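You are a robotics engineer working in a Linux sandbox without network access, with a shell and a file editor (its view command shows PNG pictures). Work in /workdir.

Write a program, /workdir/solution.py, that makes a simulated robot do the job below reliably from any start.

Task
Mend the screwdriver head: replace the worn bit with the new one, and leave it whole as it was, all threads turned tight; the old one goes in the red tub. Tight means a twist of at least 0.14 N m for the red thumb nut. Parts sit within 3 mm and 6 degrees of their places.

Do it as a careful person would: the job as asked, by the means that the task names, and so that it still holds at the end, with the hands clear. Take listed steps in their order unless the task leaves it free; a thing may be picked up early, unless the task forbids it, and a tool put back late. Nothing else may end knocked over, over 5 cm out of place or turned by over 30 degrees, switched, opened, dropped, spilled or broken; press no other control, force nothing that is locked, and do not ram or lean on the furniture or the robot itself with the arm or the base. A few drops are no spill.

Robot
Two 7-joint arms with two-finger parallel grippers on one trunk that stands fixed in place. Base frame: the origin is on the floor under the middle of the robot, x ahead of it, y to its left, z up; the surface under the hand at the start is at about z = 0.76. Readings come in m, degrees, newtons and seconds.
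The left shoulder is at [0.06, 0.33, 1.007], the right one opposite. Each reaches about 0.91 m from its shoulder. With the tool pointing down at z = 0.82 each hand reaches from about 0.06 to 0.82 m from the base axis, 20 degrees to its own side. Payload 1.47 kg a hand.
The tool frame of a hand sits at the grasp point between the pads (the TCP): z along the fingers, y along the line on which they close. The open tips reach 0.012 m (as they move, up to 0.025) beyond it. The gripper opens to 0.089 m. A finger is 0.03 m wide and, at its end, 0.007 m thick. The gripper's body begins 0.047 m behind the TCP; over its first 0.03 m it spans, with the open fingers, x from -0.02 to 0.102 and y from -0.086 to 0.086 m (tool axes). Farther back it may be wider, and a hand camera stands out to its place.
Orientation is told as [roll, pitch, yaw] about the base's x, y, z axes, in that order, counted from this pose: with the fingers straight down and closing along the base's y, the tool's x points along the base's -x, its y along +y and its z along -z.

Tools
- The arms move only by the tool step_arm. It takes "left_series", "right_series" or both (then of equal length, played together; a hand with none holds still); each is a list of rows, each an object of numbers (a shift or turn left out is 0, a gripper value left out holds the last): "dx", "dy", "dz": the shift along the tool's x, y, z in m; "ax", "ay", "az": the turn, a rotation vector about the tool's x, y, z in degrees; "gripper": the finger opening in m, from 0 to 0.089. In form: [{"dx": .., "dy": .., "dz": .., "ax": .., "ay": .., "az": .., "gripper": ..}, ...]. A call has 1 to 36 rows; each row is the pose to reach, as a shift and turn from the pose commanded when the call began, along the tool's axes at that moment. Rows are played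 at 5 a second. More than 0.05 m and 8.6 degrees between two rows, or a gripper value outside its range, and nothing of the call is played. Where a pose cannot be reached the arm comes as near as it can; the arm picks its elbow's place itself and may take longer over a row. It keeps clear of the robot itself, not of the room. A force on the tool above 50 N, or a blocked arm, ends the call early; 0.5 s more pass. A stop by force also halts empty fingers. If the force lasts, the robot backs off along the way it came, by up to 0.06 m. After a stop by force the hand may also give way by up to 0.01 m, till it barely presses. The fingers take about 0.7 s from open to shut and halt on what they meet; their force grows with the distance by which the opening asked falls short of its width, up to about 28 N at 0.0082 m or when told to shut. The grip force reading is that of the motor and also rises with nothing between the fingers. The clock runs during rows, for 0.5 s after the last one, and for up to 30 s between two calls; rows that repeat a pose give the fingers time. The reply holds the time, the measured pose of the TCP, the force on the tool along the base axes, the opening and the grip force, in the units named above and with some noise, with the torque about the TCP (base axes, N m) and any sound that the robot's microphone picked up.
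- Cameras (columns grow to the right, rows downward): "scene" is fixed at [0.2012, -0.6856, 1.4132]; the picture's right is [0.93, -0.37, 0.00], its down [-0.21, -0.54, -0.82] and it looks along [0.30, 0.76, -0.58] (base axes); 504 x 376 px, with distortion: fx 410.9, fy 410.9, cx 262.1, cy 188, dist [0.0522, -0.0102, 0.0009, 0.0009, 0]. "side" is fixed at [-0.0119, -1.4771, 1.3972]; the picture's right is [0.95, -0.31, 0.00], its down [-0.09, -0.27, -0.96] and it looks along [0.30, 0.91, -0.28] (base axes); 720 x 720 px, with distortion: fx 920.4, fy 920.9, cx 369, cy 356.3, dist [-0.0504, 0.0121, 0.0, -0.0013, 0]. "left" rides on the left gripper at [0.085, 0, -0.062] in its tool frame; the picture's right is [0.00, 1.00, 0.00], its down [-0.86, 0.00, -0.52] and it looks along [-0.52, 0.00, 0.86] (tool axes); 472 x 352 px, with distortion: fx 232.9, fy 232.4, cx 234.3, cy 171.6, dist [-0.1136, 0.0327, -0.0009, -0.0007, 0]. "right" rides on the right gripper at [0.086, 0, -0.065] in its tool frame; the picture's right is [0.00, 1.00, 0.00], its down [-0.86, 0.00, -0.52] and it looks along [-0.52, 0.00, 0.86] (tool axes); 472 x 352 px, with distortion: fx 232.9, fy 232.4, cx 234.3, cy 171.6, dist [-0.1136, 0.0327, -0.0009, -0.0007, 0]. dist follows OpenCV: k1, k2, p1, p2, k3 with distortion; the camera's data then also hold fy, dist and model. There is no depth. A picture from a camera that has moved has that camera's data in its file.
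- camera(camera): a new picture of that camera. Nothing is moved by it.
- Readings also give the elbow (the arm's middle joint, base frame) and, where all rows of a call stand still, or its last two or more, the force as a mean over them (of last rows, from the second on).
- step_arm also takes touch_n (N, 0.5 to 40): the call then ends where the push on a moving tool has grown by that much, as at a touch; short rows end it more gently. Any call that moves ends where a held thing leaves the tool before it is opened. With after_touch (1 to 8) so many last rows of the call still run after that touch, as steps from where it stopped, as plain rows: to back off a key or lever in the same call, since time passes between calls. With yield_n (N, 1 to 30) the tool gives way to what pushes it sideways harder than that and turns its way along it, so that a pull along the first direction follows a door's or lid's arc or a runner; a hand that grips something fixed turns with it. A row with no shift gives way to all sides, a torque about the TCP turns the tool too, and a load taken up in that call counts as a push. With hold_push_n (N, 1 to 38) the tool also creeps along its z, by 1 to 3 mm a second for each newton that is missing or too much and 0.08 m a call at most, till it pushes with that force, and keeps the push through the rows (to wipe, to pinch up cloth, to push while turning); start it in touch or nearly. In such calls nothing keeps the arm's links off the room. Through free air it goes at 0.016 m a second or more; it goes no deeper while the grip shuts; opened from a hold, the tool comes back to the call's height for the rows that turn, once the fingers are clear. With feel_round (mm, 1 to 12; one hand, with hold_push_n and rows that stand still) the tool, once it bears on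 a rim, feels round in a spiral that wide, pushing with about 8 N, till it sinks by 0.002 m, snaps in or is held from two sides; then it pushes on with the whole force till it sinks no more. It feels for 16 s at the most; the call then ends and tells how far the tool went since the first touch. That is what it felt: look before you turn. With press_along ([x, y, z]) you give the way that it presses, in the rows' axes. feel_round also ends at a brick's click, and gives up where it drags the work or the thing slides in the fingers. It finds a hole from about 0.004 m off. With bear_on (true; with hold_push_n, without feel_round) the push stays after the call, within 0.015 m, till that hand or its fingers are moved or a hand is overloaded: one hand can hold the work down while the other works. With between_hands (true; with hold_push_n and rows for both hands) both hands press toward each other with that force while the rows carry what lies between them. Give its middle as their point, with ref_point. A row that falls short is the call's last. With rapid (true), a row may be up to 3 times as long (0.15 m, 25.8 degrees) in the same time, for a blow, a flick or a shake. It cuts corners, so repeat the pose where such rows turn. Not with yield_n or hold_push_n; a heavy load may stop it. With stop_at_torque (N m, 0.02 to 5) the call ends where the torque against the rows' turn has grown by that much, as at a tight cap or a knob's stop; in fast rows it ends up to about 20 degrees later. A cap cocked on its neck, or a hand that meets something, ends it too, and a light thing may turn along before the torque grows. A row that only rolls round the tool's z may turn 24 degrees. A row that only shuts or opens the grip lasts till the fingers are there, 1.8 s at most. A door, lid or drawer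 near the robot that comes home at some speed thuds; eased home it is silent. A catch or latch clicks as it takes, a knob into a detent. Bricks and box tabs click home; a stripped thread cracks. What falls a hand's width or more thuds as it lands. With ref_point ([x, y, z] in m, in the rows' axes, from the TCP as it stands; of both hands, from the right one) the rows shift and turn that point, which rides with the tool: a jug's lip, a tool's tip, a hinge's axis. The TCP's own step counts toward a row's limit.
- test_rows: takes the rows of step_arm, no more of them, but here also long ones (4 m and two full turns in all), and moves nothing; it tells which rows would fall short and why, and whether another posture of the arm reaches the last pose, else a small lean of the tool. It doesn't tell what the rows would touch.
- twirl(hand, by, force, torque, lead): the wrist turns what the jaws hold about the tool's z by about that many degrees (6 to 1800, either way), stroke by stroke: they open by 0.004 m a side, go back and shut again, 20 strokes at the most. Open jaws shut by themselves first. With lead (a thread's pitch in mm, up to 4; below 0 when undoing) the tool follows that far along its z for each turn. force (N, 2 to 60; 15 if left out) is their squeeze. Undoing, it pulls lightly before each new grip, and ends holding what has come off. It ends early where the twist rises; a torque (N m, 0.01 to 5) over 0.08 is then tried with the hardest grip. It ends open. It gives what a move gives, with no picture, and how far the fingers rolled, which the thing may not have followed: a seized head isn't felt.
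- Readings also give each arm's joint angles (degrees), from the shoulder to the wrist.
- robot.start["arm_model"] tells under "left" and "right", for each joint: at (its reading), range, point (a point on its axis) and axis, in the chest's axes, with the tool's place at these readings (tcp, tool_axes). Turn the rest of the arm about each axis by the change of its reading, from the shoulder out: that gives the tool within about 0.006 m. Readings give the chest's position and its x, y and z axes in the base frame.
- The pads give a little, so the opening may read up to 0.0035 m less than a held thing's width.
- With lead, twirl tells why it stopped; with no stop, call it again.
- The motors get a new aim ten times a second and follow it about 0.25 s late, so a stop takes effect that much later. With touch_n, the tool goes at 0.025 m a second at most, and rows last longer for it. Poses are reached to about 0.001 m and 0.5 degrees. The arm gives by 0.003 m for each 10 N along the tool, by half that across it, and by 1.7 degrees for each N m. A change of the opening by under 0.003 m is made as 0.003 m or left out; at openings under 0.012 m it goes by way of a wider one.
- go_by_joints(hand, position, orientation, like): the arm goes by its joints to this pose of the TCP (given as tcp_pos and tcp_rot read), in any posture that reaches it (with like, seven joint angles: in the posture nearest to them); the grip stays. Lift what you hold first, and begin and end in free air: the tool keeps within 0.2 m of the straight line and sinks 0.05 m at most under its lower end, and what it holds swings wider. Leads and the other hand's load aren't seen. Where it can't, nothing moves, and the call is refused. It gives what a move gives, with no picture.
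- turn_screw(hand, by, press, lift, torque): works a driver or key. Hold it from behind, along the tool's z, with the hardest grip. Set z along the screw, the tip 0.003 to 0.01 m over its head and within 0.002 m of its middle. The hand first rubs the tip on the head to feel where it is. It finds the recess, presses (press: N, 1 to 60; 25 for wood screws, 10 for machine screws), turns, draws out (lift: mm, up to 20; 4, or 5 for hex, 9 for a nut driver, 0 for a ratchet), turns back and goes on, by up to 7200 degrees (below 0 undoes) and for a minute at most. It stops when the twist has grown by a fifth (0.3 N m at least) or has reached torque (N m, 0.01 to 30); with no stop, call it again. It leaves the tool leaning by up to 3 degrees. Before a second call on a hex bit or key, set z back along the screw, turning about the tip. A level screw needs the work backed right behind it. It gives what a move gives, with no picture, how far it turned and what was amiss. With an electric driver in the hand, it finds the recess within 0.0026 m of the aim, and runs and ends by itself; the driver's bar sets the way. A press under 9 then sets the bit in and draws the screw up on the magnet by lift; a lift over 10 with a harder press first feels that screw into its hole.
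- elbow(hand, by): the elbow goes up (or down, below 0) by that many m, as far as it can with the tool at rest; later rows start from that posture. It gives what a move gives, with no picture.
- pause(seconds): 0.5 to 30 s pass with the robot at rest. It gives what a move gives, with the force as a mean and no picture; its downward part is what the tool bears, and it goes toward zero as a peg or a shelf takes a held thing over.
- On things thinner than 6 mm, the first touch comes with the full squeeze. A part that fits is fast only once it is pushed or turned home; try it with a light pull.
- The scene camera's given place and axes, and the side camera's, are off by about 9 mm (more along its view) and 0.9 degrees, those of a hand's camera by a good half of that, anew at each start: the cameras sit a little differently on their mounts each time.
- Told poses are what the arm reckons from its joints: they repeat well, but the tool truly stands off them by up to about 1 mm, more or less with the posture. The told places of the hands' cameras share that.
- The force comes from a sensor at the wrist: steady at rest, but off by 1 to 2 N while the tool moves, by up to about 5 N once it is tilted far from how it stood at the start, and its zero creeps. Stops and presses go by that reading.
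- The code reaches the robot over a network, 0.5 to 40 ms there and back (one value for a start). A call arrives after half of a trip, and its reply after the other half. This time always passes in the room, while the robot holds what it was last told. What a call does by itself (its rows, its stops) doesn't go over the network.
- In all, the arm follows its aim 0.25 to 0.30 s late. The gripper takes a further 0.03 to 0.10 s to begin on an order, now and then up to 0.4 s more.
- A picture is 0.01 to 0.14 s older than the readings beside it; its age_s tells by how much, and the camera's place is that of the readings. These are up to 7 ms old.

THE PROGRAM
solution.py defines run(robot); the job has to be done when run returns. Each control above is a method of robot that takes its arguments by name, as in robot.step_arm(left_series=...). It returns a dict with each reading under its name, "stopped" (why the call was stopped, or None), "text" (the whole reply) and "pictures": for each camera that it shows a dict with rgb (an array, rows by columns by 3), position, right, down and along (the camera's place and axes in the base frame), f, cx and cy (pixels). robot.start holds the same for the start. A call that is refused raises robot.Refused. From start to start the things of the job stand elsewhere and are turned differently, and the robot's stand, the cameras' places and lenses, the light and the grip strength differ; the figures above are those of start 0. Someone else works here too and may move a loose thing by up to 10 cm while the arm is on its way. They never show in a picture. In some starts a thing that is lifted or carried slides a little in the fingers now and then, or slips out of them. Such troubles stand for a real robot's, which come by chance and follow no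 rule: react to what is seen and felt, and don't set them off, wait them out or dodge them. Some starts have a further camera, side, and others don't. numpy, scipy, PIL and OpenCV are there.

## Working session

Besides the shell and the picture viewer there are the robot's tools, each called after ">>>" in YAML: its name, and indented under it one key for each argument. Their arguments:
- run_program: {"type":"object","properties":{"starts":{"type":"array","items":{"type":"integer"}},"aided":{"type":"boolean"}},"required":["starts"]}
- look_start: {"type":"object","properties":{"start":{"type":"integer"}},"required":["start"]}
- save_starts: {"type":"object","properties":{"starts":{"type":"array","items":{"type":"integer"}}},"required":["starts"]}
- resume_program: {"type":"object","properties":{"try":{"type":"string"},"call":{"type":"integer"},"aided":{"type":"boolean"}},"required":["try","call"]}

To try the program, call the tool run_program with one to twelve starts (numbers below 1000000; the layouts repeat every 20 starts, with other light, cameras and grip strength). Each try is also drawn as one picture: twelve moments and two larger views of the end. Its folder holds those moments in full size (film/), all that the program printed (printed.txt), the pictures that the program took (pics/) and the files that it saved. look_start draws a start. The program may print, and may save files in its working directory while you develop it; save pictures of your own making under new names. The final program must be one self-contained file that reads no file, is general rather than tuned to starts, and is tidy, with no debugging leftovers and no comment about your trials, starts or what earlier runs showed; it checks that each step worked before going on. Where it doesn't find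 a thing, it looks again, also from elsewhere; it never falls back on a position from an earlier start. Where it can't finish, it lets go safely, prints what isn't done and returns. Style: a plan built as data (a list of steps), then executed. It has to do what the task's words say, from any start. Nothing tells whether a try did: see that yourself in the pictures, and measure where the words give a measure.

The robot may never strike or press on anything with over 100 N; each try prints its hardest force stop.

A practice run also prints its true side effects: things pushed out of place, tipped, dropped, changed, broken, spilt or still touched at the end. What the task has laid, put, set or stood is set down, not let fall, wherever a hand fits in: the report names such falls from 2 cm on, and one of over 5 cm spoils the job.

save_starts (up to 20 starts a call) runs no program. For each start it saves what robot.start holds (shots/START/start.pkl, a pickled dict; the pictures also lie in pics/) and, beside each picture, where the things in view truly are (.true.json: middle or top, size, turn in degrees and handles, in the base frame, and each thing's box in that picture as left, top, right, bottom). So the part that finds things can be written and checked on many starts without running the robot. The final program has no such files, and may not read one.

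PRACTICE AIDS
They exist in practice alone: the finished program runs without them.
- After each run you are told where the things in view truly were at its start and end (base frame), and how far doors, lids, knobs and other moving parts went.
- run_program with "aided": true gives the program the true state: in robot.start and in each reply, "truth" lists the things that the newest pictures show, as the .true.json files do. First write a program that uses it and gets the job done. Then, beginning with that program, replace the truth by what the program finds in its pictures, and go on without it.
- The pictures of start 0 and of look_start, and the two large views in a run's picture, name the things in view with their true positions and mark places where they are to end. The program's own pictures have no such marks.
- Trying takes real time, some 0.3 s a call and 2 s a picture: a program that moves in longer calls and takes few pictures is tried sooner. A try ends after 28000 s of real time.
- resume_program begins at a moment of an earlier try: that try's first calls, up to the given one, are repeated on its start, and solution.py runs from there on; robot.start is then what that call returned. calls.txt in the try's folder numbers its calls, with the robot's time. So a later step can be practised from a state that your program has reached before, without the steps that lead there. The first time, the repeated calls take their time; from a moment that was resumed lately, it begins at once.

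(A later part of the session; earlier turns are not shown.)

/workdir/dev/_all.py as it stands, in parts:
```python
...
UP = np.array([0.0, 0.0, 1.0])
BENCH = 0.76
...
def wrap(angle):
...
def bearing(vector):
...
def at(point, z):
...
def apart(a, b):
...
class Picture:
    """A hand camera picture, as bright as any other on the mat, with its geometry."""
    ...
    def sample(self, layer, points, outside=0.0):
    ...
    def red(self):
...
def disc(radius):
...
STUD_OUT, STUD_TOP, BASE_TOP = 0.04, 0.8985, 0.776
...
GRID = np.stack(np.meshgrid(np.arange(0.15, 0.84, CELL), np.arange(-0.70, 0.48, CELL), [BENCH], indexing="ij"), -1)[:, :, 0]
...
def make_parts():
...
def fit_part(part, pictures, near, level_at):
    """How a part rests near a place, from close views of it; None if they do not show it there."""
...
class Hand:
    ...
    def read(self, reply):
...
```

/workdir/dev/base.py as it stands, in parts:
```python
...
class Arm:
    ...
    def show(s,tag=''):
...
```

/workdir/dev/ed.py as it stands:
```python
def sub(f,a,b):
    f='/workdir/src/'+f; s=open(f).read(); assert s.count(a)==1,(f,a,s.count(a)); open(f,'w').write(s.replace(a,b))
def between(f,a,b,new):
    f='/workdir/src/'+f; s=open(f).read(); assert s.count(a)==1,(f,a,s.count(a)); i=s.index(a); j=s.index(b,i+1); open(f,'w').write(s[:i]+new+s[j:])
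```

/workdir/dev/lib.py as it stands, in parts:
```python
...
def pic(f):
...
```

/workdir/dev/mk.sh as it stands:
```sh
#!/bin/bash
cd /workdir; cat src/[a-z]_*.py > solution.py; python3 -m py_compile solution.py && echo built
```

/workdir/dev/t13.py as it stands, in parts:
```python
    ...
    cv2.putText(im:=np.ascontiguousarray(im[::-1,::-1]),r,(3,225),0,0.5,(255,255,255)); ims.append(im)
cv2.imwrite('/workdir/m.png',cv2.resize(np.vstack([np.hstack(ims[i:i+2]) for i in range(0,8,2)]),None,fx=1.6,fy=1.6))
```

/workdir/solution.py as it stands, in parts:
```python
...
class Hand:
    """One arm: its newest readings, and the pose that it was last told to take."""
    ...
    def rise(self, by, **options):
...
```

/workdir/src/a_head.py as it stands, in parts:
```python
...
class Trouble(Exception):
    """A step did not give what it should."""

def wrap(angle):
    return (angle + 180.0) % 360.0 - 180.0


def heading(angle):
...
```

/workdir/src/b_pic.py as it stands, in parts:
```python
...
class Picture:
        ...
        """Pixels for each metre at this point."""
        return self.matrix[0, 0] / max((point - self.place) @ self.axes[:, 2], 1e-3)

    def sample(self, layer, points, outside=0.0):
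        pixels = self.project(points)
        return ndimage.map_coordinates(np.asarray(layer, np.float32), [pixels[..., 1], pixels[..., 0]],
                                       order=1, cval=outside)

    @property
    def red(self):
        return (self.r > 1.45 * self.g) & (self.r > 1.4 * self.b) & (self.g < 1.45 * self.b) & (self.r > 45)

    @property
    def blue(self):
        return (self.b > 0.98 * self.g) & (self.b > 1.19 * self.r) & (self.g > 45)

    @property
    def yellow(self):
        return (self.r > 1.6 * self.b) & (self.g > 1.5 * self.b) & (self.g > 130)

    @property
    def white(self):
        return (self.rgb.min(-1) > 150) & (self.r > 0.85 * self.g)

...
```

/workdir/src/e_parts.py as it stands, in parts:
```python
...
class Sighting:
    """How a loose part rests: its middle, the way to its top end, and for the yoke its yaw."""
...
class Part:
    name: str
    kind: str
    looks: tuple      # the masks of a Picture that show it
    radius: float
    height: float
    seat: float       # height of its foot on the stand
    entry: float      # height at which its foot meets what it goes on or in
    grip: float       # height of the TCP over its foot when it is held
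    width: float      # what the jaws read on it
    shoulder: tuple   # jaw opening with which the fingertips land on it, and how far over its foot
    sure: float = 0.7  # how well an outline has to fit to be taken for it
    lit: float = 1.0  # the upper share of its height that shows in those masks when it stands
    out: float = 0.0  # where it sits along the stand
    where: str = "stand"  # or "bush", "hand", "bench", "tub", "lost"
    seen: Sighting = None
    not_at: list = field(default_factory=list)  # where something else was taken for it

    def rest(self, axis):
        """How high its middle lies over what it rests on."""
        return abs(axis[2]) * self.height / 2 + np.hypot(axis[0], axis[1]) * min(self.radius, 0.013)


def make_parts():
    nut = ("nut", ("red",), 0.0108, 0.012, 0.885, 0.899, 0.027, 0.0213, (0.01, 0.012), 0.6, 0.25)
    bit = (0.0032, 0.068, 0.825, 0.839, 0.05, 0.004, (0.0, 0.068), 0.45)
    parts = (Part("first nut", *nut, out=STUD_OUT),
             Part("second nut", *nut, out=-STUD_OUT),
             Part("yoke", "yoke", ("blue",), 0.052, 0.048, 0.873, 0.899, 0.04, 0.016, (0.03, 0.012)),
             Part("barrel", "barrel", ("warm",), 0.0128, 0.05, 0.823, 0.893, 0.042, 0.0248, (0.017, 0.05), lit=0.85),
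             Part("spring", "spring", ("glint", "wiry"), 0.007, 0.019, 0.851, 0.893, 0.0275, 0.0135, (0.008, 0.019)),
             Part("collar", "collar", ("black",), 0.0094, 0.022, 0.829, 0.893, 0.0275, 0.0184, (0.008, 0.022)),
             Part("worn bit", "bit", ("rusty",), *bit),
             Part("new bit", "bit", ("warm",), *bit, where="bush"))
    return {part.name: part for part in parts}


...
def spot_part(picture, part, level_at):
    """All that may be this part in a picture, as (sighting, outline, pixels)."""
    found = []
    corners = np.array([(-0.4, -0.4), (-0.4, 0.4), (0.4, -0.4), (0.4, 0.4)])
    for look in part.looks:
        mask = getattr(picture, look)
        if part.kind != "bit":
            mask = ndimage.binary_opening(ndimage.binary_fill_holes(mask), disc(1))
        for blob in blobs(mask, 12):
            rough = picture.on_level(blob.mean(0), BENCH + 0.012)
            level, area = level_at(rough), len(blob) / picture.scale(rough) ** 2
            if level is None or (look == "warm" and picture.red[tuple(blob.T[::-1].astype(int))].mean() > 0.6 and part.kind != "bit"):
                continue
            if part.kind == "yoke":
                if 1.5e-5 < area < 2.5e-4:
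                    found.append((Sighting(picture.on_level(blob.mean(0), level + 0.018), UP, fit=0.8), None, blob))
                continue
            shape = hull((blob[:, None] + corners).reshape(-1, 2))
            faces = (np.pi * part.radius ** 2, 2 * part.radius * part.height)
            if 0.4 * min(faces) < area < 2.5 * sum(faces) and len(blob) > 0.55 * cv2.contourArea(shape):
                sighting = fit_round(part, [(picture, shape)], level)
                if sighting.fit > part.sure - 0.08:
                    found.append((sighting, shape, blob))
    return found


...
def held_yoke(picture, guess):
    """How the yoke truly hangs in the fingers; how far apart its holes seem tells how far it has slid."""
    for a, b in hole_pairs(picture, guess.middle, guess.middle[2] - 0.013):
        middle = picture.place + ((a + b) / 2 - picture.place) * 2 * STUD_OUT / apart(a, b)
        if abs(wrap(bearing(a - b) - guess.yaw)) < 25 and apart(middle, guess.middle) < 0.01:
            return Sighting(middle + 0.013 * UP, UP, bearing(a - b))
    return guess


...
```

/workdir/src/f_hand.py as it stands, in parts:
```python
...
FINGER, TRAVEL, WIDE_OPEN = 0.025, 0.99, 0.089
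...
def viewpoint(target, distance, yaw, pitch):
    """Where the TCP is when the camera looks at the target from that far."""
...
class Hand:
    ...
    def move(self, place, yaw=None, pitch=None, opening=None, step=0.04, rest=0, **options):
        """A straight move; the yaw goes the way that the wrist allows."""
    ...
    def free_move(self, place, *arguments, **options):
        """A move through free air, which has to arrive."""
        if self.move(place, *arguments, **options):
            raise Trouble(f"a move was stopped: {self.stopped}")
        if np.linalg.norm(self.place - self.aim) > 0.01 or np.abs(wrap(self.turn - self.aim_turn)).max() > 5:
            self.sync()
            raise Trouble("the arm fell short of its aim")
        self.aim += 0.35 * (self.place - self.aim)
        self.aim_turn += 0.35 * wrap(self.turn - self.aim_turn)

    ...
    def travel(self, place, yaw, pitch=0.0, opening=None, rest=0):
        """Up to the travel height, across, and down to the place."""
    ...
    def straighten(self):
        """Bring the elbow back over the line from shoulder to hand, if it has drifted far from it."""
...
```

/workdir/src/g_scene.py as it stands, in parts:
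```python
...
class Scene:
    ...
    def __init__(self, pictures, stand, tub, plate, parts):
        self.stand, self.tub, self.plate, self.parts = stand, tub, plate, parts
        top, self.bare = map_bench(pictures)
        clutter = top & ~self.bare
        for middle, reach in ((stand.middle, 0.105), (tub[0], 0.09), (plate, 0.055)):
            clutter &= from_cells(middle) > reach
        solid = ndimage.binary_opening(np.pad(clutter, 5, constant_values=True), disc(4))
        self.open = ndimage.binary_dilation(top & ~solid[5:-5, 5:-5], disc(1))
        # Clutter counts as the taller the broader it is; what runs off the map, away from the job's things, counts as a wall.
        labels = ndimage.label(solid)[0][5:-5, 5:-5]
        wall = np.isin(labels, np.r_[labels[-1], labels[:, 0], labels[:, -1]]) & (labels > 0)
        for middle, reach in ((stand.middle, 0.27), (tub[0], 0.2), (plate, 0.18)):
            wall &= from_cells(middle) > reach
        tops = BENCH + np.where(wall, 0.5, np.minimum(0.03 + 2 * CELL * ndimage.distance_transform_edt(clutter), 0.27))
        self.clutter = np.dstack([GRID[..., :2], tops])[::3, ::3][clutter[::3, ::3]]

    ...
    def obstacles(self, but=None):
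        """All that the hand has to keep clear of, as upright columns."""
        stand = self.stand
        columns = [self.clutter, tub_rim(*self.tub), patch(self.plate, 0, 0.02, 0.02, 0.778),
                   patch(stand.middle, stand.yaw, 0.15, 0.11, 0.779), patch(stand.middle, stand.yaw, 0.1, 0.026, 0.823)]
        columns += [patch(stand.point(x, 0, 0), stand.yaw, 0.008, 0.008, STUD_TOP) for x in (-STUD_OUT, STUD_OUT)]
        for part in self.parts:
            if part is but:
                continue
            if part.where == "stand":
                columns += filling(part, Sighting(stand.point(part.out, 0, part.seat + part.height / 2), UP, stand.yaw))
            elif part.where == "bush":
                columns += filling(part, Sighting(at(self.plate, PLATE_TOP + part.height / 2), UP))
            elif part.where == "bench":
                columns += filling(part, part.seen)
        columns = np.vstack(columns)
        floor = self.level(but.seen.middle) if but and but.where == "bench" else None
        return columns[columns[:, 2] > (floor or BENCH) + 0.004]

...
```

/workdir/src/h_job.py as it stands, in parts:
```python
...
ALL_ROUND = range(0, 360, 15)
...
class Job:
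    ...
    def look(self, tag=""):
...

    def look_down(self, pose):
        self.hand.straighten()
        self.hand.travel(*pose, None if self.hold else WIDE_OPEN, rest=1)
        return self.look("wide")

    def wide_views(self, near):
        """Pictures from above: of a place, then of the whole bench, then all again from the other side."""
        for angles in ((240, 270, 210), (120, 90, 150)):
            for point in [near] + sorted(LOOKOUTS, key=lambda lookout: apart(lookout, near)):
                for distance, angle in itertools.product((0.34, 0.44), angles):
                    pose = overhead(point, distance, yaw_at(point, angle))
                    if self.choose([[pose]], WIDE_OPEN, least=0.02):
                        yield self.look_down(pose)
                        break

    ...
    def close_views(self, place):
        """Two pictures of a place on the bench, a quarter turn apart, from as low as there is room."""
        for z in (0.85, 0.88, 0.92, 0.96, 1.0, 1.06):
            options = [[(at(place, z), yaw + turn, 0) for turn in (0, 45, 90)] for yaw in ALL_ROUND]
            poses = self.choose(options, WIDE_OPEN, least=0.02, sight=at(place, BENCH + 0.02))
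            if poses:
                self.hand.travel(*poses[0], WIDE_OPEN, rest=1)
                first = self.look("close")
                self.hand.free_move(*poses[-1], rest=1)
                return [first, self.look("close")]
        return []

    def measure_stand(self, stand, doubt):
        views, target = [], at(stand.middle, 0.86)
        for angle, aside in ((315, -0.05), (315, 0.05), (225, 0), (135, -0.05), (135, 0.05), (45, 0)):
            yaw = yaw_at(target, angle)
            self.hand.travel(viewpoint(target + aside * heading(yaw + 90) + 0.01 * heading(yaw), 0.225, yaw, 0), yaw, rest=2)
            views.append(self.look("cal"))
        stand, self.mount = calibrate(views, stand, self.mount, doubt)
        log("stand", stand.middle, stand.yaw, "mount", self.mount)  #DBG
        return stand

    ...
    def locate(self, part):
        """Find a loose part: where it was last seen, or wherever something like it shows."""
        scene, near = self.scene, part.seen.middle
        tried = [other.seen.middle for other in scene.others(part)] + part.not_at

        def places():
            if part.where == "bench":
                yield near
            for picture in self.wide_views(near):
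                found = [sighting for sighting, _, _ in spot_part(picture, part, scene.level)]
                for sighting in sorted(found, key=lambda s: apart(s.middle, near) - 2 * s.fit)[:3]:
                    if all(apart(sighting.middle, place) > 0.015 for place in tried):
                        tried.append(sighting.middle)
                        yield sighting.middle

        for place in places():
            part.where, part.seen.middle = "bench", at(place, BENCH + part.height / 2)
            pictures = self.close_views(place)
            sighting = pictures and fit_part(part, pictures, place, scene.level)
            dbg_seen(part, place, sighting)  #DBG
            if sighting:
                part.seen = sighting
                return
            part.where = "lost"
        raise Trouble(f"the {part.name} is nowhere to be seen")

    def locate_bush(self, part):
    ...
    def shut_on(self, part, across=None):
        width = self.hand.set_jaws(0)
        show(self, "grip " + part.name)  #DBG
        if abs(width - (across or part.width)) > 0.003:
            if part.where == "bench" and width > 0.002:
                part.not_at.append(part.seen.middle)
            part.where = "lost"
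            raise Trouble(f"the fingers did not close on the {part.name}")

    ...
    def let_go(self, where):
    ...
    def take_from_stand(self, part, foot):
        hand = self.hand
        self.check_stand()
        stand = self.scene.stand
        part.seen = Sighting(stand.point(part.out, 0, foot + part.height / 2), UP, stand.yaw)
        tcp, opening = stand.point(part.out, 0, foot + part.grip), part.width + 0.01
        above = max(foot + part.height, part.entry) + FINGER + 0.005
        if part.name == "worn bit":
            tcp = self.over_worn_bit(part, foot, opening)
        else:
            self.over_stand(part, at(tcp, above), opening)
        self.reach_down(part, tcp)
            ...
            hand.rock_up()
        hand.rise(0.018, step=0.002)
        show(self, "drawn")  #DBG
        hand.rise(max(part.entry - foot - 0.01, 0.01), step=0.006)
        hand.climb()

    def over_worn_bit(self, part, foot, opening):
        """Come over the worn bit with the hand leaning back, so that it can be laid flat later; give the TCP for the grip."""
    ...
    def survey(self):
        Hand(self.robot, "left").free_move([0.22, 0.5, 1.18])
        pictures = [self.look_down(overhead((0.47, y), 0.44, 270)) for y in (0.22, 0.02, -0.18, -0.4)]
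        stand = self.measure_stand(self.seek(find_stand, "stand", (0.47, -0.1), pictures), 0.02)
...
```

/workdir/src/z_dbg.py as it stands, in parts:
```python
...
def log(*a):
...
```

View /tmp/m.png

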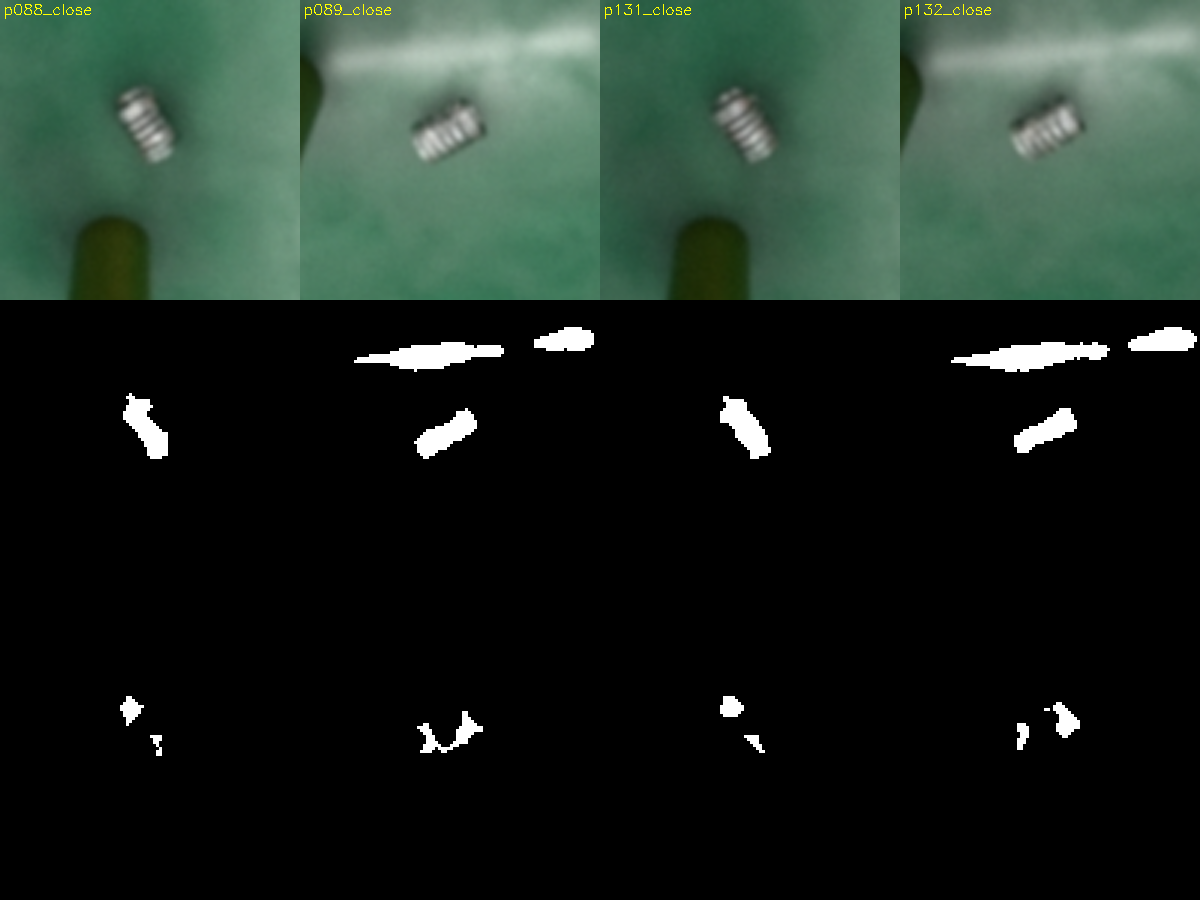

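```bash
cd /workdir/dev && cat ld.py; cat > t16.py <<'E'
from lib import *
import re,_all
def odd(self,t=22):
    ground = cv2.medianBlur(self.rgb.clip(0, 255).astype(np.uint8), 51)
    return ndimage.binary_closing(np.abs(self.rgb - ground).max(-1) > t, disc(2))
Picture.odd22=property(lambda s:odd(s,22)); Picture.odd30=property(lambda s:odd(s,30)); Picture.odd40=property(lambda s:odd(s,40))
def w2(self,t):
    detail = cv2.morphologyEx(self.r, cv2.MORPH_CLOSE, disc(3).astype(np.uint8))-cv2.morphologyEx(self.r, cv2.MORPH_OPEN, disc(3).astype(np.uint8))
    return ndimage.binary_closing(detail>t,disc(2))
Picture.w15=property(lambda s:w2(s,15)); Picture.w25=property(lambda s:w2(s,25))
def cases(name):
    for run in sorted(glob.glob('/workdir/runs/0[12][0-9]_start*')):
        if int(run.split('/')[-1][:3])<14: continue
        try: L=open(run+'/log.txt').read().split('\n')
        except: continue
        for i,l in enumerate(L):
            if l.startswith('  seen '+name) and 'close' in L[i-1] and 'close' in L[i-2]:
                near=np.array(re.search(r'at \[(.*?)\]',l).group(1).split(),float)
                m=re.search(r'true \[(.*?)\] (\S+) (\S+)',l); tr=np.array(m.group(1).split(','),float) if m else None
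                if (tr is not None and apart(tr,near)<0.02) or '-> (' in l:
                    yield run,[run+'/'+L[i-k].split()[1]+'.png' for k in (2,1)],near,tr,m and m.group(2,3)
if __name__=='__main__':
  for run,fs,near,tr,rest in cases('spring'):
    ps=[pic(f) for f in fs]; out=[]
    for looks in (('glint','wiry'),('odd22',),('odd30',),('odd40',),('w15',),('w25',)):
        part=make_parts()['spring']; part.looks=looks
        s=fit_part(part,ps,at(near,0.77),lambda p:BENCH if apart(p,near)<0.04 else None)
        out.append('     -      ' if not s else '%s %.2f %4.1f '%('L' if s.lying else 'U',s.fit,apart(s.middle,tr)*1000 if tr is not None else -1))
    print(run[-11:],fs[0][-14:-10],*out,rest,sep='|')
E
python3 t16.py; sed -i "s/^for r in .*/for r in sys.argv[1:]:/; s#/workdir/m.png#/tmp/m.png#; s/range(0,8,2)/range(0,len(ims),2)/" t13.py; python3 t13.py 021_start20 021_start23 021_start9 021_start33
```

```text
import json,cv2,numpy as np
def load(f):
    f=f[:-4] if f.endswith('.png') else f[:-5] if f.endswith('.json') else f
    d=json.load(open(f+'.json')); d['rgb']=cv2.imread(f+'.png')[:,:,::-1].copy(); return d
def T(d,name): return [t for t in d['read']['truth'] if t['name']==name]
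/014_start0|p055|U 0.86  0.2 |U 0.72  0.5 |U 0.84  0.3 |U 0.87  0.1 |U 0.86  0.2 |     -      |('-73.0', '0')
/014_start3|p033|U 0.90  0.9 |U 0.78  0.8 |U 0.86  0.8 |U 0.89  0.7 |U 0.87  1.0 |     -      |('-104.0', '0')
/014_start4|p035|U 0.88  0.5 |U 0.75  0.7 |U 0.86  0.7 |U 0.88  0.6 |U 0.87  0.5 |U 0.76  0.5 |('-116.0', '0')
/019_start1|p040|U 0.89  0.3 |U 0.76  0.6 |U 0.89  0.3 |U 0.89  0.4 |U 0.85  0.2 |U 0.82  0.3 |('-105.0', '0')
019_start10|p032|U 0.83  1.4 |     -      |     -      |     -      |U 0.76  1.3 |     -      |('-155.0', '0')
019_start11|p034|U 0.90  0.3 |     -      |U 0.85  0.6 |U 0.89  0.3 |U 0.89  0.7 |U 0.82  0.6 |('-116.0', '0')
019_start12|p033|U 0.88  0.3 |     -      |U 0.78  0.7 |U 0.84  0.6 |U 0.76  0.4 |     -      |('-63.0', '0')
/019_start2|p032|U 0.93  0.4 |U 0.79  1.5 |U 0.90  0.8 |U 0.94  0.5 |U 0.89  0.6 |U 0.75  0.8 |('-80.0', '0')
/019_start5|p034|U 0.88  0.4 |U 0.82  0.9 |U 0.88  0.3 |U 0.89  0.3 |     -      |     -      |('-86.0', '0')
/019_start6|p035|U 0.90  0.2 |U 0.71  1.3 |U 0.83  0.9 |U 0.90  0.3 |U 0.86  0.2 |U 0.73  0.1 |('-123.0', '0')
/019_start7|p033|U 0.90  1.2 |U 0.77  2.1 |U 0.87  1.4 |U 0.89  1.1 |U 0.83  0.9 |U 0.76  0.8 |('-102.0', '0')
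/019_start8|p040|U 0.91  0.6 |U 0.82  0.6 |U 0.87  0.8 |U 0.90  0.7 |U 0.84  0.6 |U 0.80  0.7 |('-30.0', '0')
020_start13|p103|L 0.78 -1.0 |L 0.85 -1.0 |L 0.90 -1.0 |L 0.78 -1.0 |L 0.90 -1.0 |L 0.80 -1.0 |None
020_start13|p106|L 0.74 -1.0 |L 0.88 -1.0 |L 0.87 -1.0 |L 0.78 -1.0 |L 0.84 -1.0 |L 0.75 -1.0 |None
020_start14|p034|U 0.91 -1.0 |U 0.74 -1.0 |U 0.86 -1.0 |U 0.91 -1.0 |U 0.92 -1.0 |U 0.87 -1.0 |None
020_start16|p146|U 0.91  0.9 |U 0.86  0.7 |U 0.93  0.8 |U 0.90  0.9 |U 0.88  0.7 |U 0.90  0.8 |('-148.0', '0')
021_start12|p076|U 0.87  0.1 |     -      |U 0.79  0.5 |U 0.82  0.4 |U 0.81  0.2 |     -      |('-64.0', '0')
021_start12|p088|     -      |L 0.76  2.0 |L 0.72  1.1 |     -      |     -      |     -      |('31.0', '90')
021_start12|p131|     -      |L 0.73  1.3 |L 0.74  0.1 |     -      |     -      |     -      |('31.0', '90')
021_start12|p157|     -      |L 0.77  0.7 |L 0.71  1.0 |     -      |     -      |     -      |('31.0', '90')
021_start12|p191|U 0.70 -1.0 |     -      |     -      |     -      |     -      |     -      |None
021_start12|p195|     -      |L 0.79  0.9 |L 0.73  0.9 |     -      |     -      |     -      |('31.0', '90')
021_start12|p258|     -      |L 0.81  1.9 |L 0.79  1.2 |     -      |     -      |     -      |('31.0', '90')
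021_start12|p266|U 0.74 -1.0 |     -      |     -      |     -      |     -      |     -      |None
/021_start2|p032|U 0.89  0.4 |U 0.78  0.7 |U 0.88  0.6 |U 0.89  0.4 |U 0.85  0.4 |U 0.75  0.6 |('-45.0', '0')
/021_start2|p036|U 0.92  1.0 |     -      |     -      |     -      |U 0.85  0.3 |U 0.70  0.8 |('-15.0', '0')
021_start23|p040|U 0.92  1.0 |U 0.77  1.6 |U 0.86  1.3 |U 0.90  1.2 |U 0.86  0.8 |     -      |('-62.0', '0')
021_start24|p033|U 0.89  0.6 |     -      |U 0.89  0.4 |U 0.89  0.5 |U 0.87  0.9 |     -      |('-121.0', '0')
021_start33|p032|U 0.88  0.2 |U 0.80  0.9 |U 0.89  0.3 |U 0.88  0.1 |U 0.85  0.1 |U 0.75  0.2 |('-114.0', '0')
021_start34|p043|U 0.92  0.6 |     -      |     -      |     -      |U 0.82  0.5 |     -      |('-167.0', '0')
/021_start9|p036|U 0.91  0.7 |     -      |     -      |U 0.91  0.7 |U 0.90  0.5 |U 0.89  0.6 |('-97.0', '0')
```

View /tmp/m.png

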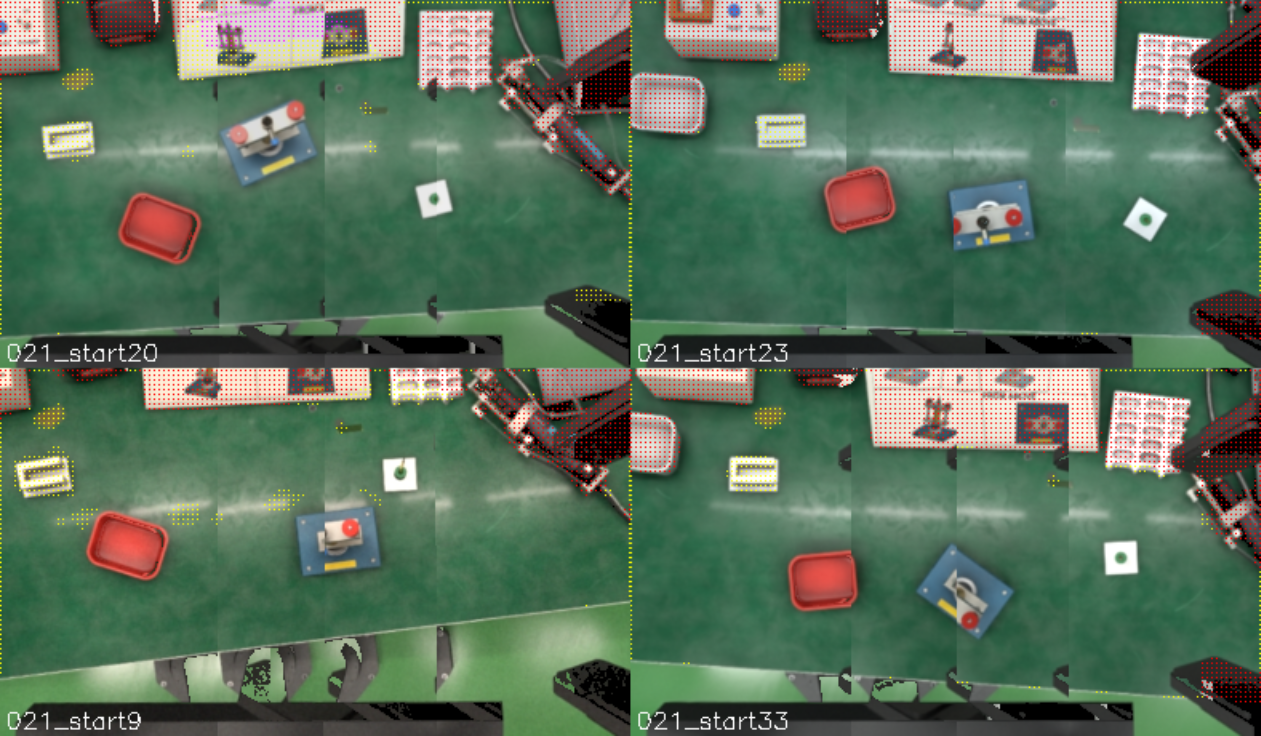

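```bash
cd /workdir/dev && python3 - <<'E'
from ed import *
sub('b_pic.py','''    @property
    def mat(self):''','''    @property
    def odd(self):
        """Unlike the ground round it."""
        ground = cv2.medianBlur(self.rgb.clip(0, 255).astype(np.uint8), 51)
        return ndimage.binary_closing(np.abs(self.rgb - ground).max(-1) > 26, disc(2))

    @property
    def mat(self):''')
sub('e_parts.py','("glint", "wiry")','("glint", "wiry", "odd")')
sub('e_parts.py','''        if abs(wrap(bearing(a - b) - guess.yaw)) < 25 and apart(middle, guess.middle) < 0.01:''','''        if abs(wrap(bearing(a - b) - guess.yaw)) < 25 and np.linalg.norm(middle - guess.middle) < 0.015:''')
E
cat > t17.py <<'E'
from lib import *
from t16 import cases
import collections
for name in ('first nut','second nut','barrel','spring','collar'):
  res=collections.defaultdict(list)
  for run,fs,near,tr,rest in cases(name):
    ps=[pic(f) for f in fs]
    part=make_parts()[name]; part.seen=Sighting(np.zeros(3),UP); part.sure=0.55
    s=fit_part(part,ps,at(near,0.77),lambda p:(BENCH if tr is None or tr[2]<0.775 or name=='barrel' else BASE_TOP) if apart(p,near)<0.04 else None)
    res[(rest and rest[1], s and ('L' if s.lying else 'U' if s.upright else 'I'))].append('%.2f'%s.fit + ('' if s.fit>0.8 else '(%s %s)'%(run[-11:],fs[0][-14:-10])) if s else run[-11:]+fs[0][-14:-10])
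  for k,v in res.items(): print(name,k,*sorted(v))
E
python3 t17.py
```

```text
first nut ('0', 'U') 0.84 0.85 0.85 0.85 0.85 0.86 0.86 0.86 0.87 0.87 0.87 0.88
first nut ('180', 'U') 0.86 0.87
first nut ('90', 'L') 0.81
second nut ('0', 'U') 0.84 0.84 0.86 0.86 0.86 0.86 0.87 0.87 0.87 0.88 0.88 0.88
second nut ('180', 'U') 0.89
second nut (None, 'U') 0.83 0.88
second nut ('90', 'L') 0.65(020_start16 p084) 0.68(020_start16 p058)
barrel ('0', 'U') 0.72(/019_start8 p043) 0.87 0.88 0.88 0.88 0.88 0.88 0.88 0.88 0.89 0.89 0.89 0.89 0.89 0.90 0.90 0.90 0.90 0.91
barrel (None, 'U') 0.89 0.90
barrel (None, 'L') 0.92
barrel ('0', None) 020_start16p115
spring ('0', 'U') 0.83 0.86 0.87 0.88 0.88 0.88 0.88 0.89 0.89 0.89 0.90 0.90 0.90 0.90 0.91 0.91 0.92 0.92 0.92 0.93 0.94
spring (None, 'L') 0.87 0.88
spring (None, 'U') 0.70(021_start12 p191) 0.74(021_start12 p266) 0.91
spring ('90', 'L') 0.75(021_start12 p088) 0.75(021_start12 p131) 0.75(021_start12 p157) 0.78(021_start12 p195) 0.82
collar ('0', 'U') 0.84 0.85 0.87 0.89 0.89 0.89 0.89 0.90 0.91 0.91 0.91 0.92 0.92 0.92 0.92 0.92 0.93 0.93 0.93 0.95 0.95
collar (None, 'U') 0.60(020_start13 p110) 0.76(/014_start5 p027) 0.76(/014_start5 p043) 0.76(/014_start5 p048) 0.76(/014_start5 p051) 0.76(/014_start5 p056) 0.76(/014_start5 p061) 0.78(/014_start5 p040)
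collar (None, 'L') 0.78(/014_start5 p032)
collar ('90', 'L') 0.72(021_start12 p070) 0.79(021_start12 p063) 0.89
```

```bash
cd /workdir/runs && C=136,60,336,260; python3 ../dev/mont.py /tmp/m.png 1.2 6 0 019_start8/p043_close.png@$C 019_start8/p044_close.png@$C 020_start16/p115_close.png@$C 020_start16/p116_close.png@$C 021_start12/p191_close.png@$C 021_start12/p192_close.png@$C 021_start12/p266_close.png@$C 021_start12/p267_close.png@$C 014_start5/p027_close.png@$C 014_start5/p028_close.png@$C 021_start12/p070_close.png@$C 021_start12/p071_close.png@$C; grep -A2 -E "p191|p266" 021_start12/log.txt | grep seen; grep -A2 p115 020_start16/log.txt | grep seen
```

```text
  seen spring at [0.4439 0.0088] -> (array([0.4555, 0.0234, 0.7695]), array([0., 0., 1.]), 0.0, 0.7) true None None None
  seen spring at [0.4448 0.0078] -> (array([0.4551, 0.0234, 0.7695]), array([0., 0., 1.]), 0.0, 0.74) true None None None
  seen barrel at [ 0.5753 -0.1574] -> None true [0.569, -0.161, 0.848] -124.0 0
```

View /tmp/m.png

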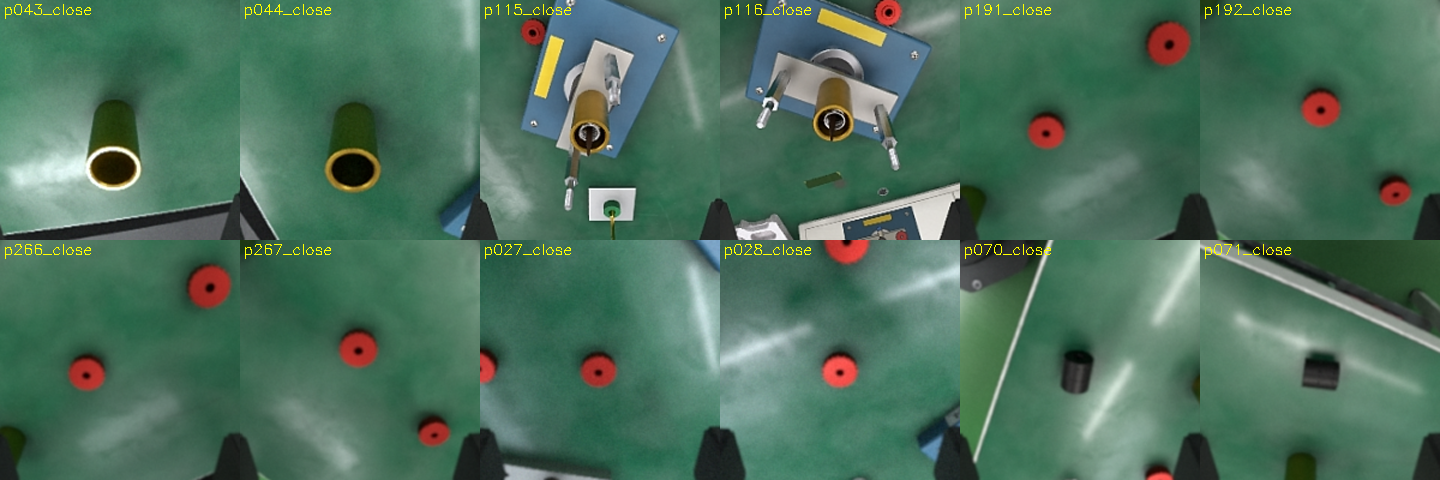

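```bash
cd /workdir/dev && python3 - <<'E'
from ed import *
sub('e_parts.py','''            if level is None or (look == "warm" and picture.red[tuple(blob.T[::-1].astype(int))].mean() > 0.6 and part.kind != "bit"):''',
'''            if level is None or (part.kind not in ("nut", "bit") and red[tuple(blob.T[::-1].astype(int))].mean() > 0.5):''')
sub('e_parts.py','''    found = []
    corners =''','''    found, red = [], picture.red
    corners =''')
sub('e_parts.py','(0.017, 0.05), lit=0.85)','(0.017, 0.05), 0.62, 0.85)')
sub('e_parts.py','sure: float = 0.7  #','sure: float = 0.67  #')
E
cd ..; awk '$0 ~ /^ *(19[5-9]|2[0-2][0-9])/' runs/021_start20/calls.txt | cut -c1-150 | head -50
```

```text
195 307.8 s step_arm
196 308.5 s step_arm
197 309.3 s step_arm
198 316.4 s step_arm
199 319.0 s step_arm
200 320.8 s step_arm
201 321.7 s step_arm
202 323.9 s step_arm
203 323.9 s camera
204 325.5 s step_arm
205 328.5 s step_arm
206 329.4 s step_arm
207 330.6 s step_arm
208 331.9 s step_arm
209 333.5 s step_arm
210 335.6 s step_arm
211 335.7 s camera
212 336.7 s step_arm
213 337.6 s step_arm
214 342.8 s step_arm
215 344.2 s step_arm
216 344.9 s step_arm
217 347.5 s step_arm
218 350.1 s step_arm
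219 351.0 s step_arm
220 352.2 s step_arm
221 354.4 s step_arm
222 354.4 s camera
223 355.9 s step_arm
224 358.9 s step_arm
225 359.9 s step_arm
226 361.2 s step_arm
227 362.6 s step_arm
228 364.2 s step_arm
229 365.3 s step_arm
```

```bash
cd /workdir && dev/mk.sh && cat >> solution.py <<'E'

def run(robot):
    hand = Hand(robot, "right"); z0 = hand.place.copy()
    for k in range(26):
        hand.rise(0.0008)
        print(k, ((hand.aim - z0) * 1000).round(1), ((hand.place - z0) * 1000).round(1), hand.turn, hand.force, hand.torque, hand.width, hand.heard); hand.heard.clear()
E
```

```text
built
```

>>> resume_program:
  try: "021_start20"
  call: 216

```text
start 20: the program ran to its end; ended at 365 s after 26 calls; force stops 0; side effects: head collar is still touched; picture: runs/022_start20/film.png
truly, at the start (base frame, m): service stand middle [0.567, -0.022, 0.83], turned -67.0 degrees; new bit middle [0.466, -0.333, 0.8], turned -76.0 degrees; brass barrel middle [0.567, -0.022, 0.848], turned -67.0 degrees; nose yoke middle [0.559, -0.026, 0.897], turned -67.0 degrees; red thumb nut middle [0.551, 0.014, 0.891], turned -67.0 degrees; red thumb nut middle [0.583, -0.059, 0.891], turned -67.0 degrees; head scrap top [0.416, 0.181, 0.764], turned -111.0 degrees; red tub middle [0.416, 0.181, 0.777], turned -111.0 degrees
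truly, at the end (base frame, m): service stand middle [0.566, -0.023, 0.83], turned -67.0 degrees; new bit middle [0.466, -0.333, 0.8], turned -76.0 degrees; return spring middle [0.33, -0.115, 0.769], turned -66.0 degrees; brass barrel middle [0.369, -0.237, 0.785], turned -89.0 degrees; nose yoke middle [0.313, 0.042, 0.784], turned -95.0 degrees; black collar middle [0.567, -0.022, 0.861], turned -67.0 degrees; red thumb nut middle [0.396, -0.151, 0.766], turned -72.0 degrees; red thumb nut middle [0.475, -0.154, 0.766], turned -70.0 degrees; worn bit middle [0.567, -0.023, 0.859], turned -81.0 degrees; head scrap top [0.416, 0.181, 0.764], turned -111.0 degrees; round sticker middle [0.672, -0.155, 0.76], turned -17.0 degrees; screwdriver head leaflet middle [0.804, -0.055, 0.893], turned -84.0 degrees; tape strip middle [0.63, -0.222, 0.76], turned -87.0 degrees; red tub middle [0.416, 0.181, 0.777], turned -111.0 degrees; green bit stand middle [0.466, -0.333, 0.769], turned -76.0 degrees; reject tub middle [0.799, 0.243, 0.777], turned -83.0 degrees
truly, parts that move: separator door turns from 0 (shut) to 110 (open) degrees: 0 at the start, 0 to 0 on the way, 0 at the end; vibration dial turns from -110 (shut) to 110 (open) degrees: -0 at the start, -0 to -0 on the way, -0 at the end; feeder power switch turns from -24 (shut) to 24 (open) degrees: 24 at the start, 24 to 24 on the way, 24 at the end; screwdriver trigger turns from 0 (shut) to 3 (open) degrees: -0 at the start, -0 to -0 on the way, -0 at the end; screwdriver direction switch slides from -4 (shut) to 4 (open) mm: -4 at the start, -4 to -4 on the way, -4 at the end
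.  0.  1.6] [0. 0. 0.] [  0.   -0.1 -66.9] [ 0.7  0.2 -1.4] [ 0.06 -0.02  0.01] 0.0179 []
2 [0.  0.  2.4] [0. 0. 0.] [  0.   -0.1 -66.9] [ 1.1  0.7 -4.2] [ 0.02 -0.03  0.01] 0.0179 []
3 [0.  0.  3.2] [0. 0. 0.] [  0.   -0.1 -66.8] [ 1.4  1.  -6.6] [ 0.03 -0.04  0.02] 0.0179 []
4 [0. 0. 4.] [0. 0. 0.] [  0.   -0.1 -66.8] [ 1.4  1.  -9. ] [ 0.05 -0.05  0.01] 0.0179 []
5 [0.  0.  4.8] [0.  0.  0.1] [  0.   -0.1 -66.8] [  1.    0.8 -10. ] [ 0.05 -0.01  0.01] 0.0179 []
6 [0.  0.  5.6] [0.  0.  0.1] [  0.   -0.1 -66.9] [  1.3   1.  -12.7] [ 0.06 -0.03  0.  ] 0.0179 []
7 [0.  0.  6.4] [0.  0.  0.1] [  0.   -0.1 -66.9] [  2.    1.5 -14.4] [ 0.07 -0.06  0.  ] 0.0179 []
8 [0.  0.  7.2] [0.  0.  0.1] [  0.   -0.1 -66.9] [  2.7   2.2 -16.1] [ 0.05 -0.1   0.01] 0.0179 []
9 [0. 0. 8.] [0.  0.  0.1] [  0.   -0.1 -66.9] [  2.7   1.9 -16.2] [ 0.11 -0.11  0.  ] 0.0179 []
10 [0.  0.  8.8] [0.  0.  0.1] [  0.   -0.1 -66.9] [  3.8   2.6 -17.7] [ 0.09 -0.08  0.  ] 0.0179 []
11 [0.  0.  9.6] [-0.3 -0.1  0.2] [ -0.1  -0.1 -66.9] [  3.8   2.5 -18.8] [ 0.12 -0.12  0.01] 0.0179 []
12 [ 0.   0.  10.4] [-0.5 -0.6  0.1] [ -0.2  -0.1 -66.9] [  2.5   2.1 -19.5] [-0.03 -0.04  0.02] 0.0179 []
13 [ 0.   0.  11.2] [ 3.4  1.6 19.6] [  0.9   0.4 -66.9] [-1.6 -0.9  2.2] [0.01 0.06 0.01] 0.0179 ['heard: pop']
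14 [ 0.  0. 12.] [ 0.   0.2 11.9] [  0.2   0.3 -66.9] [-0.1 -0.4  0.1] [ 0.07 -0.01  0.02] 0.0179 []
15 [ 0.   0.  12.8] [-0.2  0.3 12.6] [  0.1   0.2 -66.9] [ 0.4 -0.2  0.2] [0.04 0.06 0.02] 0.0179 []
16 [ 0.   0.  13.6] [-0.1  0.3 12.7] [  0.1   0.2 -66.9] [ 0.2 -0.2  0.1] [0.02 0.03 0.01] 0.0179 []
17 [ 0.   0.  14.4] [-0.2  0.1 13.7] [  0.1   0.2 -66.9] [ 0.2 -0.1  0.1] [0.01 0.02 0.01] 0.0179 []
18 [ 0.   0.  15.2] [ 0.   0.3 14.7] [  0.1   0.2 -66.9] [ 0.5 -0.1 -0.1] [0.   0.07 0.01] 0.0179 []
19 [ 0.  0. 16.] [ 0.   0.2 16. ] [  0.1   0.2 -66.9] [ 0.2  0.1 -0.1] [-0.02  0.03  0.02] 0.0179 []
20 [ 0.   0.  16.8] [ 0.   0.2 16.8] [  0.1   0.2 -66.9] [0.2 0.1 0. ] [-0.02  0.02  0.02] 0.0179 []
21 [ 0.   0.  17.6] [ 0.   0.3 16.8] [  0.1   0.2 -66.9] [0.3 0.1 0. ] [-0.01  0.03  0.01] 0.0179 []
22 [ 0.   0.  18.4] [ 0.2  0.4 17.6] [  0.1   0.2 -66.9] [0.4 0.1 0.3] [-0.01  0.05  0.02] 0.0179 []
23 [ 0.   0.  19.2] [-0.1  0.4 18.9] [  0.1   0.2 -66.9] [ 0.4 -0.1  0.1] [0.01 0.05 0.01] 0.0179 []
24 [ 0.  0. 20.] [ 0.1  0.2 19.8] [  0.1   0.2 -66.9] [0.3 0.1 0.1] [-0.01  0.04  0.01] 0.0179 []
25 [ 0.   0.  20.8] [ 0.2  0.3 20.7] [  0.1   0.2 -66.9] [0.5 0.2 0. ] [-0.03  0.07  0.02] 0.0179 []
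```

```bash
cd /workdir/dev && python3 - <<'E'
from ed import *
sub('a_head.py','''def wrap(angle):''','''class OutOfReach(Trouble):
    """The arm fell short of its aim."""


def wrap(angle):''')
sub('f_hand.py','raise Trouble("the arm fell short of its aim")','raise OutOfReach("the arm fell short of its aim")')
between('h_job.py','    def look_down(self, pose):','    def wide_views','''    def look_from(self, pose, tag="wide"):
        """A picture from this pose, or from as near to it as the arm comes."""
        self.hand.straighten()
        with contextlib.suppress(OutOfReach):
            self.hand.travel(*pose, None if self.hold else WIDE_OPEN, rest=2)
        return self.look(tag)

''')
sub('h_job.py','yield self.look_down(pose)','yield self.look_from(pose)')
sub('h_job.py','[self.look_down(overhead','[self.look_from(overhead')
sub('h_job.py','''            self.hand.travel(viewpoint(target + aside * heading(yaw + 90) + 0.01 * heading(yaw), 0.225, yaw, 0), yaw, rest=2)
            views.append(self.look("cal"))
''','''            tcp = viewpoint(target + aside * heading(yaw + 90) + 0.01 * heading(yaw), 0.225, yaw, 0)
            views.append(self.look_from((tcp, yaw, 0), "cal"))
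''')
sub('h_job.py','''        for z in (0.85, 0.88, 0.92, 0.96, 1.0, 1.06):
            options = [[(at(place, z), yaw + turn, 0) for turn in (0, 45, 90)] for yaw in ALL_ROUND]
''','''        for back, z in itertools.product((0, 0.05), (0.85, 0.88, 0.92, 0.96, 1.0)):
            options = [[(at(place, z) - back * heading(yaw + turn), yaw + turn, 0) for turn in (0, 45, 90)] for yaw in ALL_ROUND]
''')
sub('h_job.py','''            part.where = "lost"
        raise Trouble(f"the {part.name} is nowhere to be seen")''','''            part.where = "lost"
        part.not_at.clear()
        raise Trouble(f"the {part.name} is nowhere to be seen")''')
sub('h_job.py','if part.where == "bench" and width > 0.002:','if part.where == "bench":')
sub('h_job.py','''        hand.rise(0.018, step=0.002)
        show(self, "drawn")  #DBG
''','''        self.draw(part)
''')
sub('h_job.py','''    def over_worn_bit(self''','''    def draw(self, part):
        """Draw the held part off its seat: slowly, or with a tug if the stand would come along."""
        hand = self.hand
        for way, step in ((0.018, 0.002), (0.025, 0.025)):
            start = hand.aim.copy()
            hand.rise(way, step=step)
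            show(self, "drawn")  #DBG
            if hand.force[2] > -10:
                return
            hand.move(start, step=0.002)
        self.let_go("stand")
        raise Trouble(f"the {part.name} does not come off")

    def over_worn_bit(self''')
between('g_scene.py','''        # Clutter counts''','''        for middle, reach in ((stand.middle, 0.27)''','''        # Clutter counts as the taller the broader it is. What runs off the map counts as a wall,
        # unless it is pale like paper and foam, or near the job's things.
        labels = ndimage.label(solid)[0][5:-5, 5:-5]
        pale = np.max([ndimage.uniform_filter(p.sample(p.white, GRID), 15) for p in pictures], axis=0) > 0.5
        wall = np.isin(labels, np.r_[labels[-1], labels[:, 0], labels[:, -1]]) & (labels > 0)
        wall &= ~ndimage.binary_dilation(pale, disc(7))
''')
sub('g_scene.py','''        tops = BENCH''','''        self.bare &= ~ndimage.binary_dilation(wall, disc(15))
        tops = BENCH''')
E
python3 t13.py 021_start20 021_start23 021_start9 021_start33 019_start2 020_start14 020_start15 019_start5 && python3 -c "
import cv2; m=cv2.imread('/tmp/m.png'); cv2.imwrite('/tmp/m.png',cv2.resize(m,None,fx=0.8,fy=0.8,interpolation=cv2.INTER_AREA))"
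```

```text
(no output)
```

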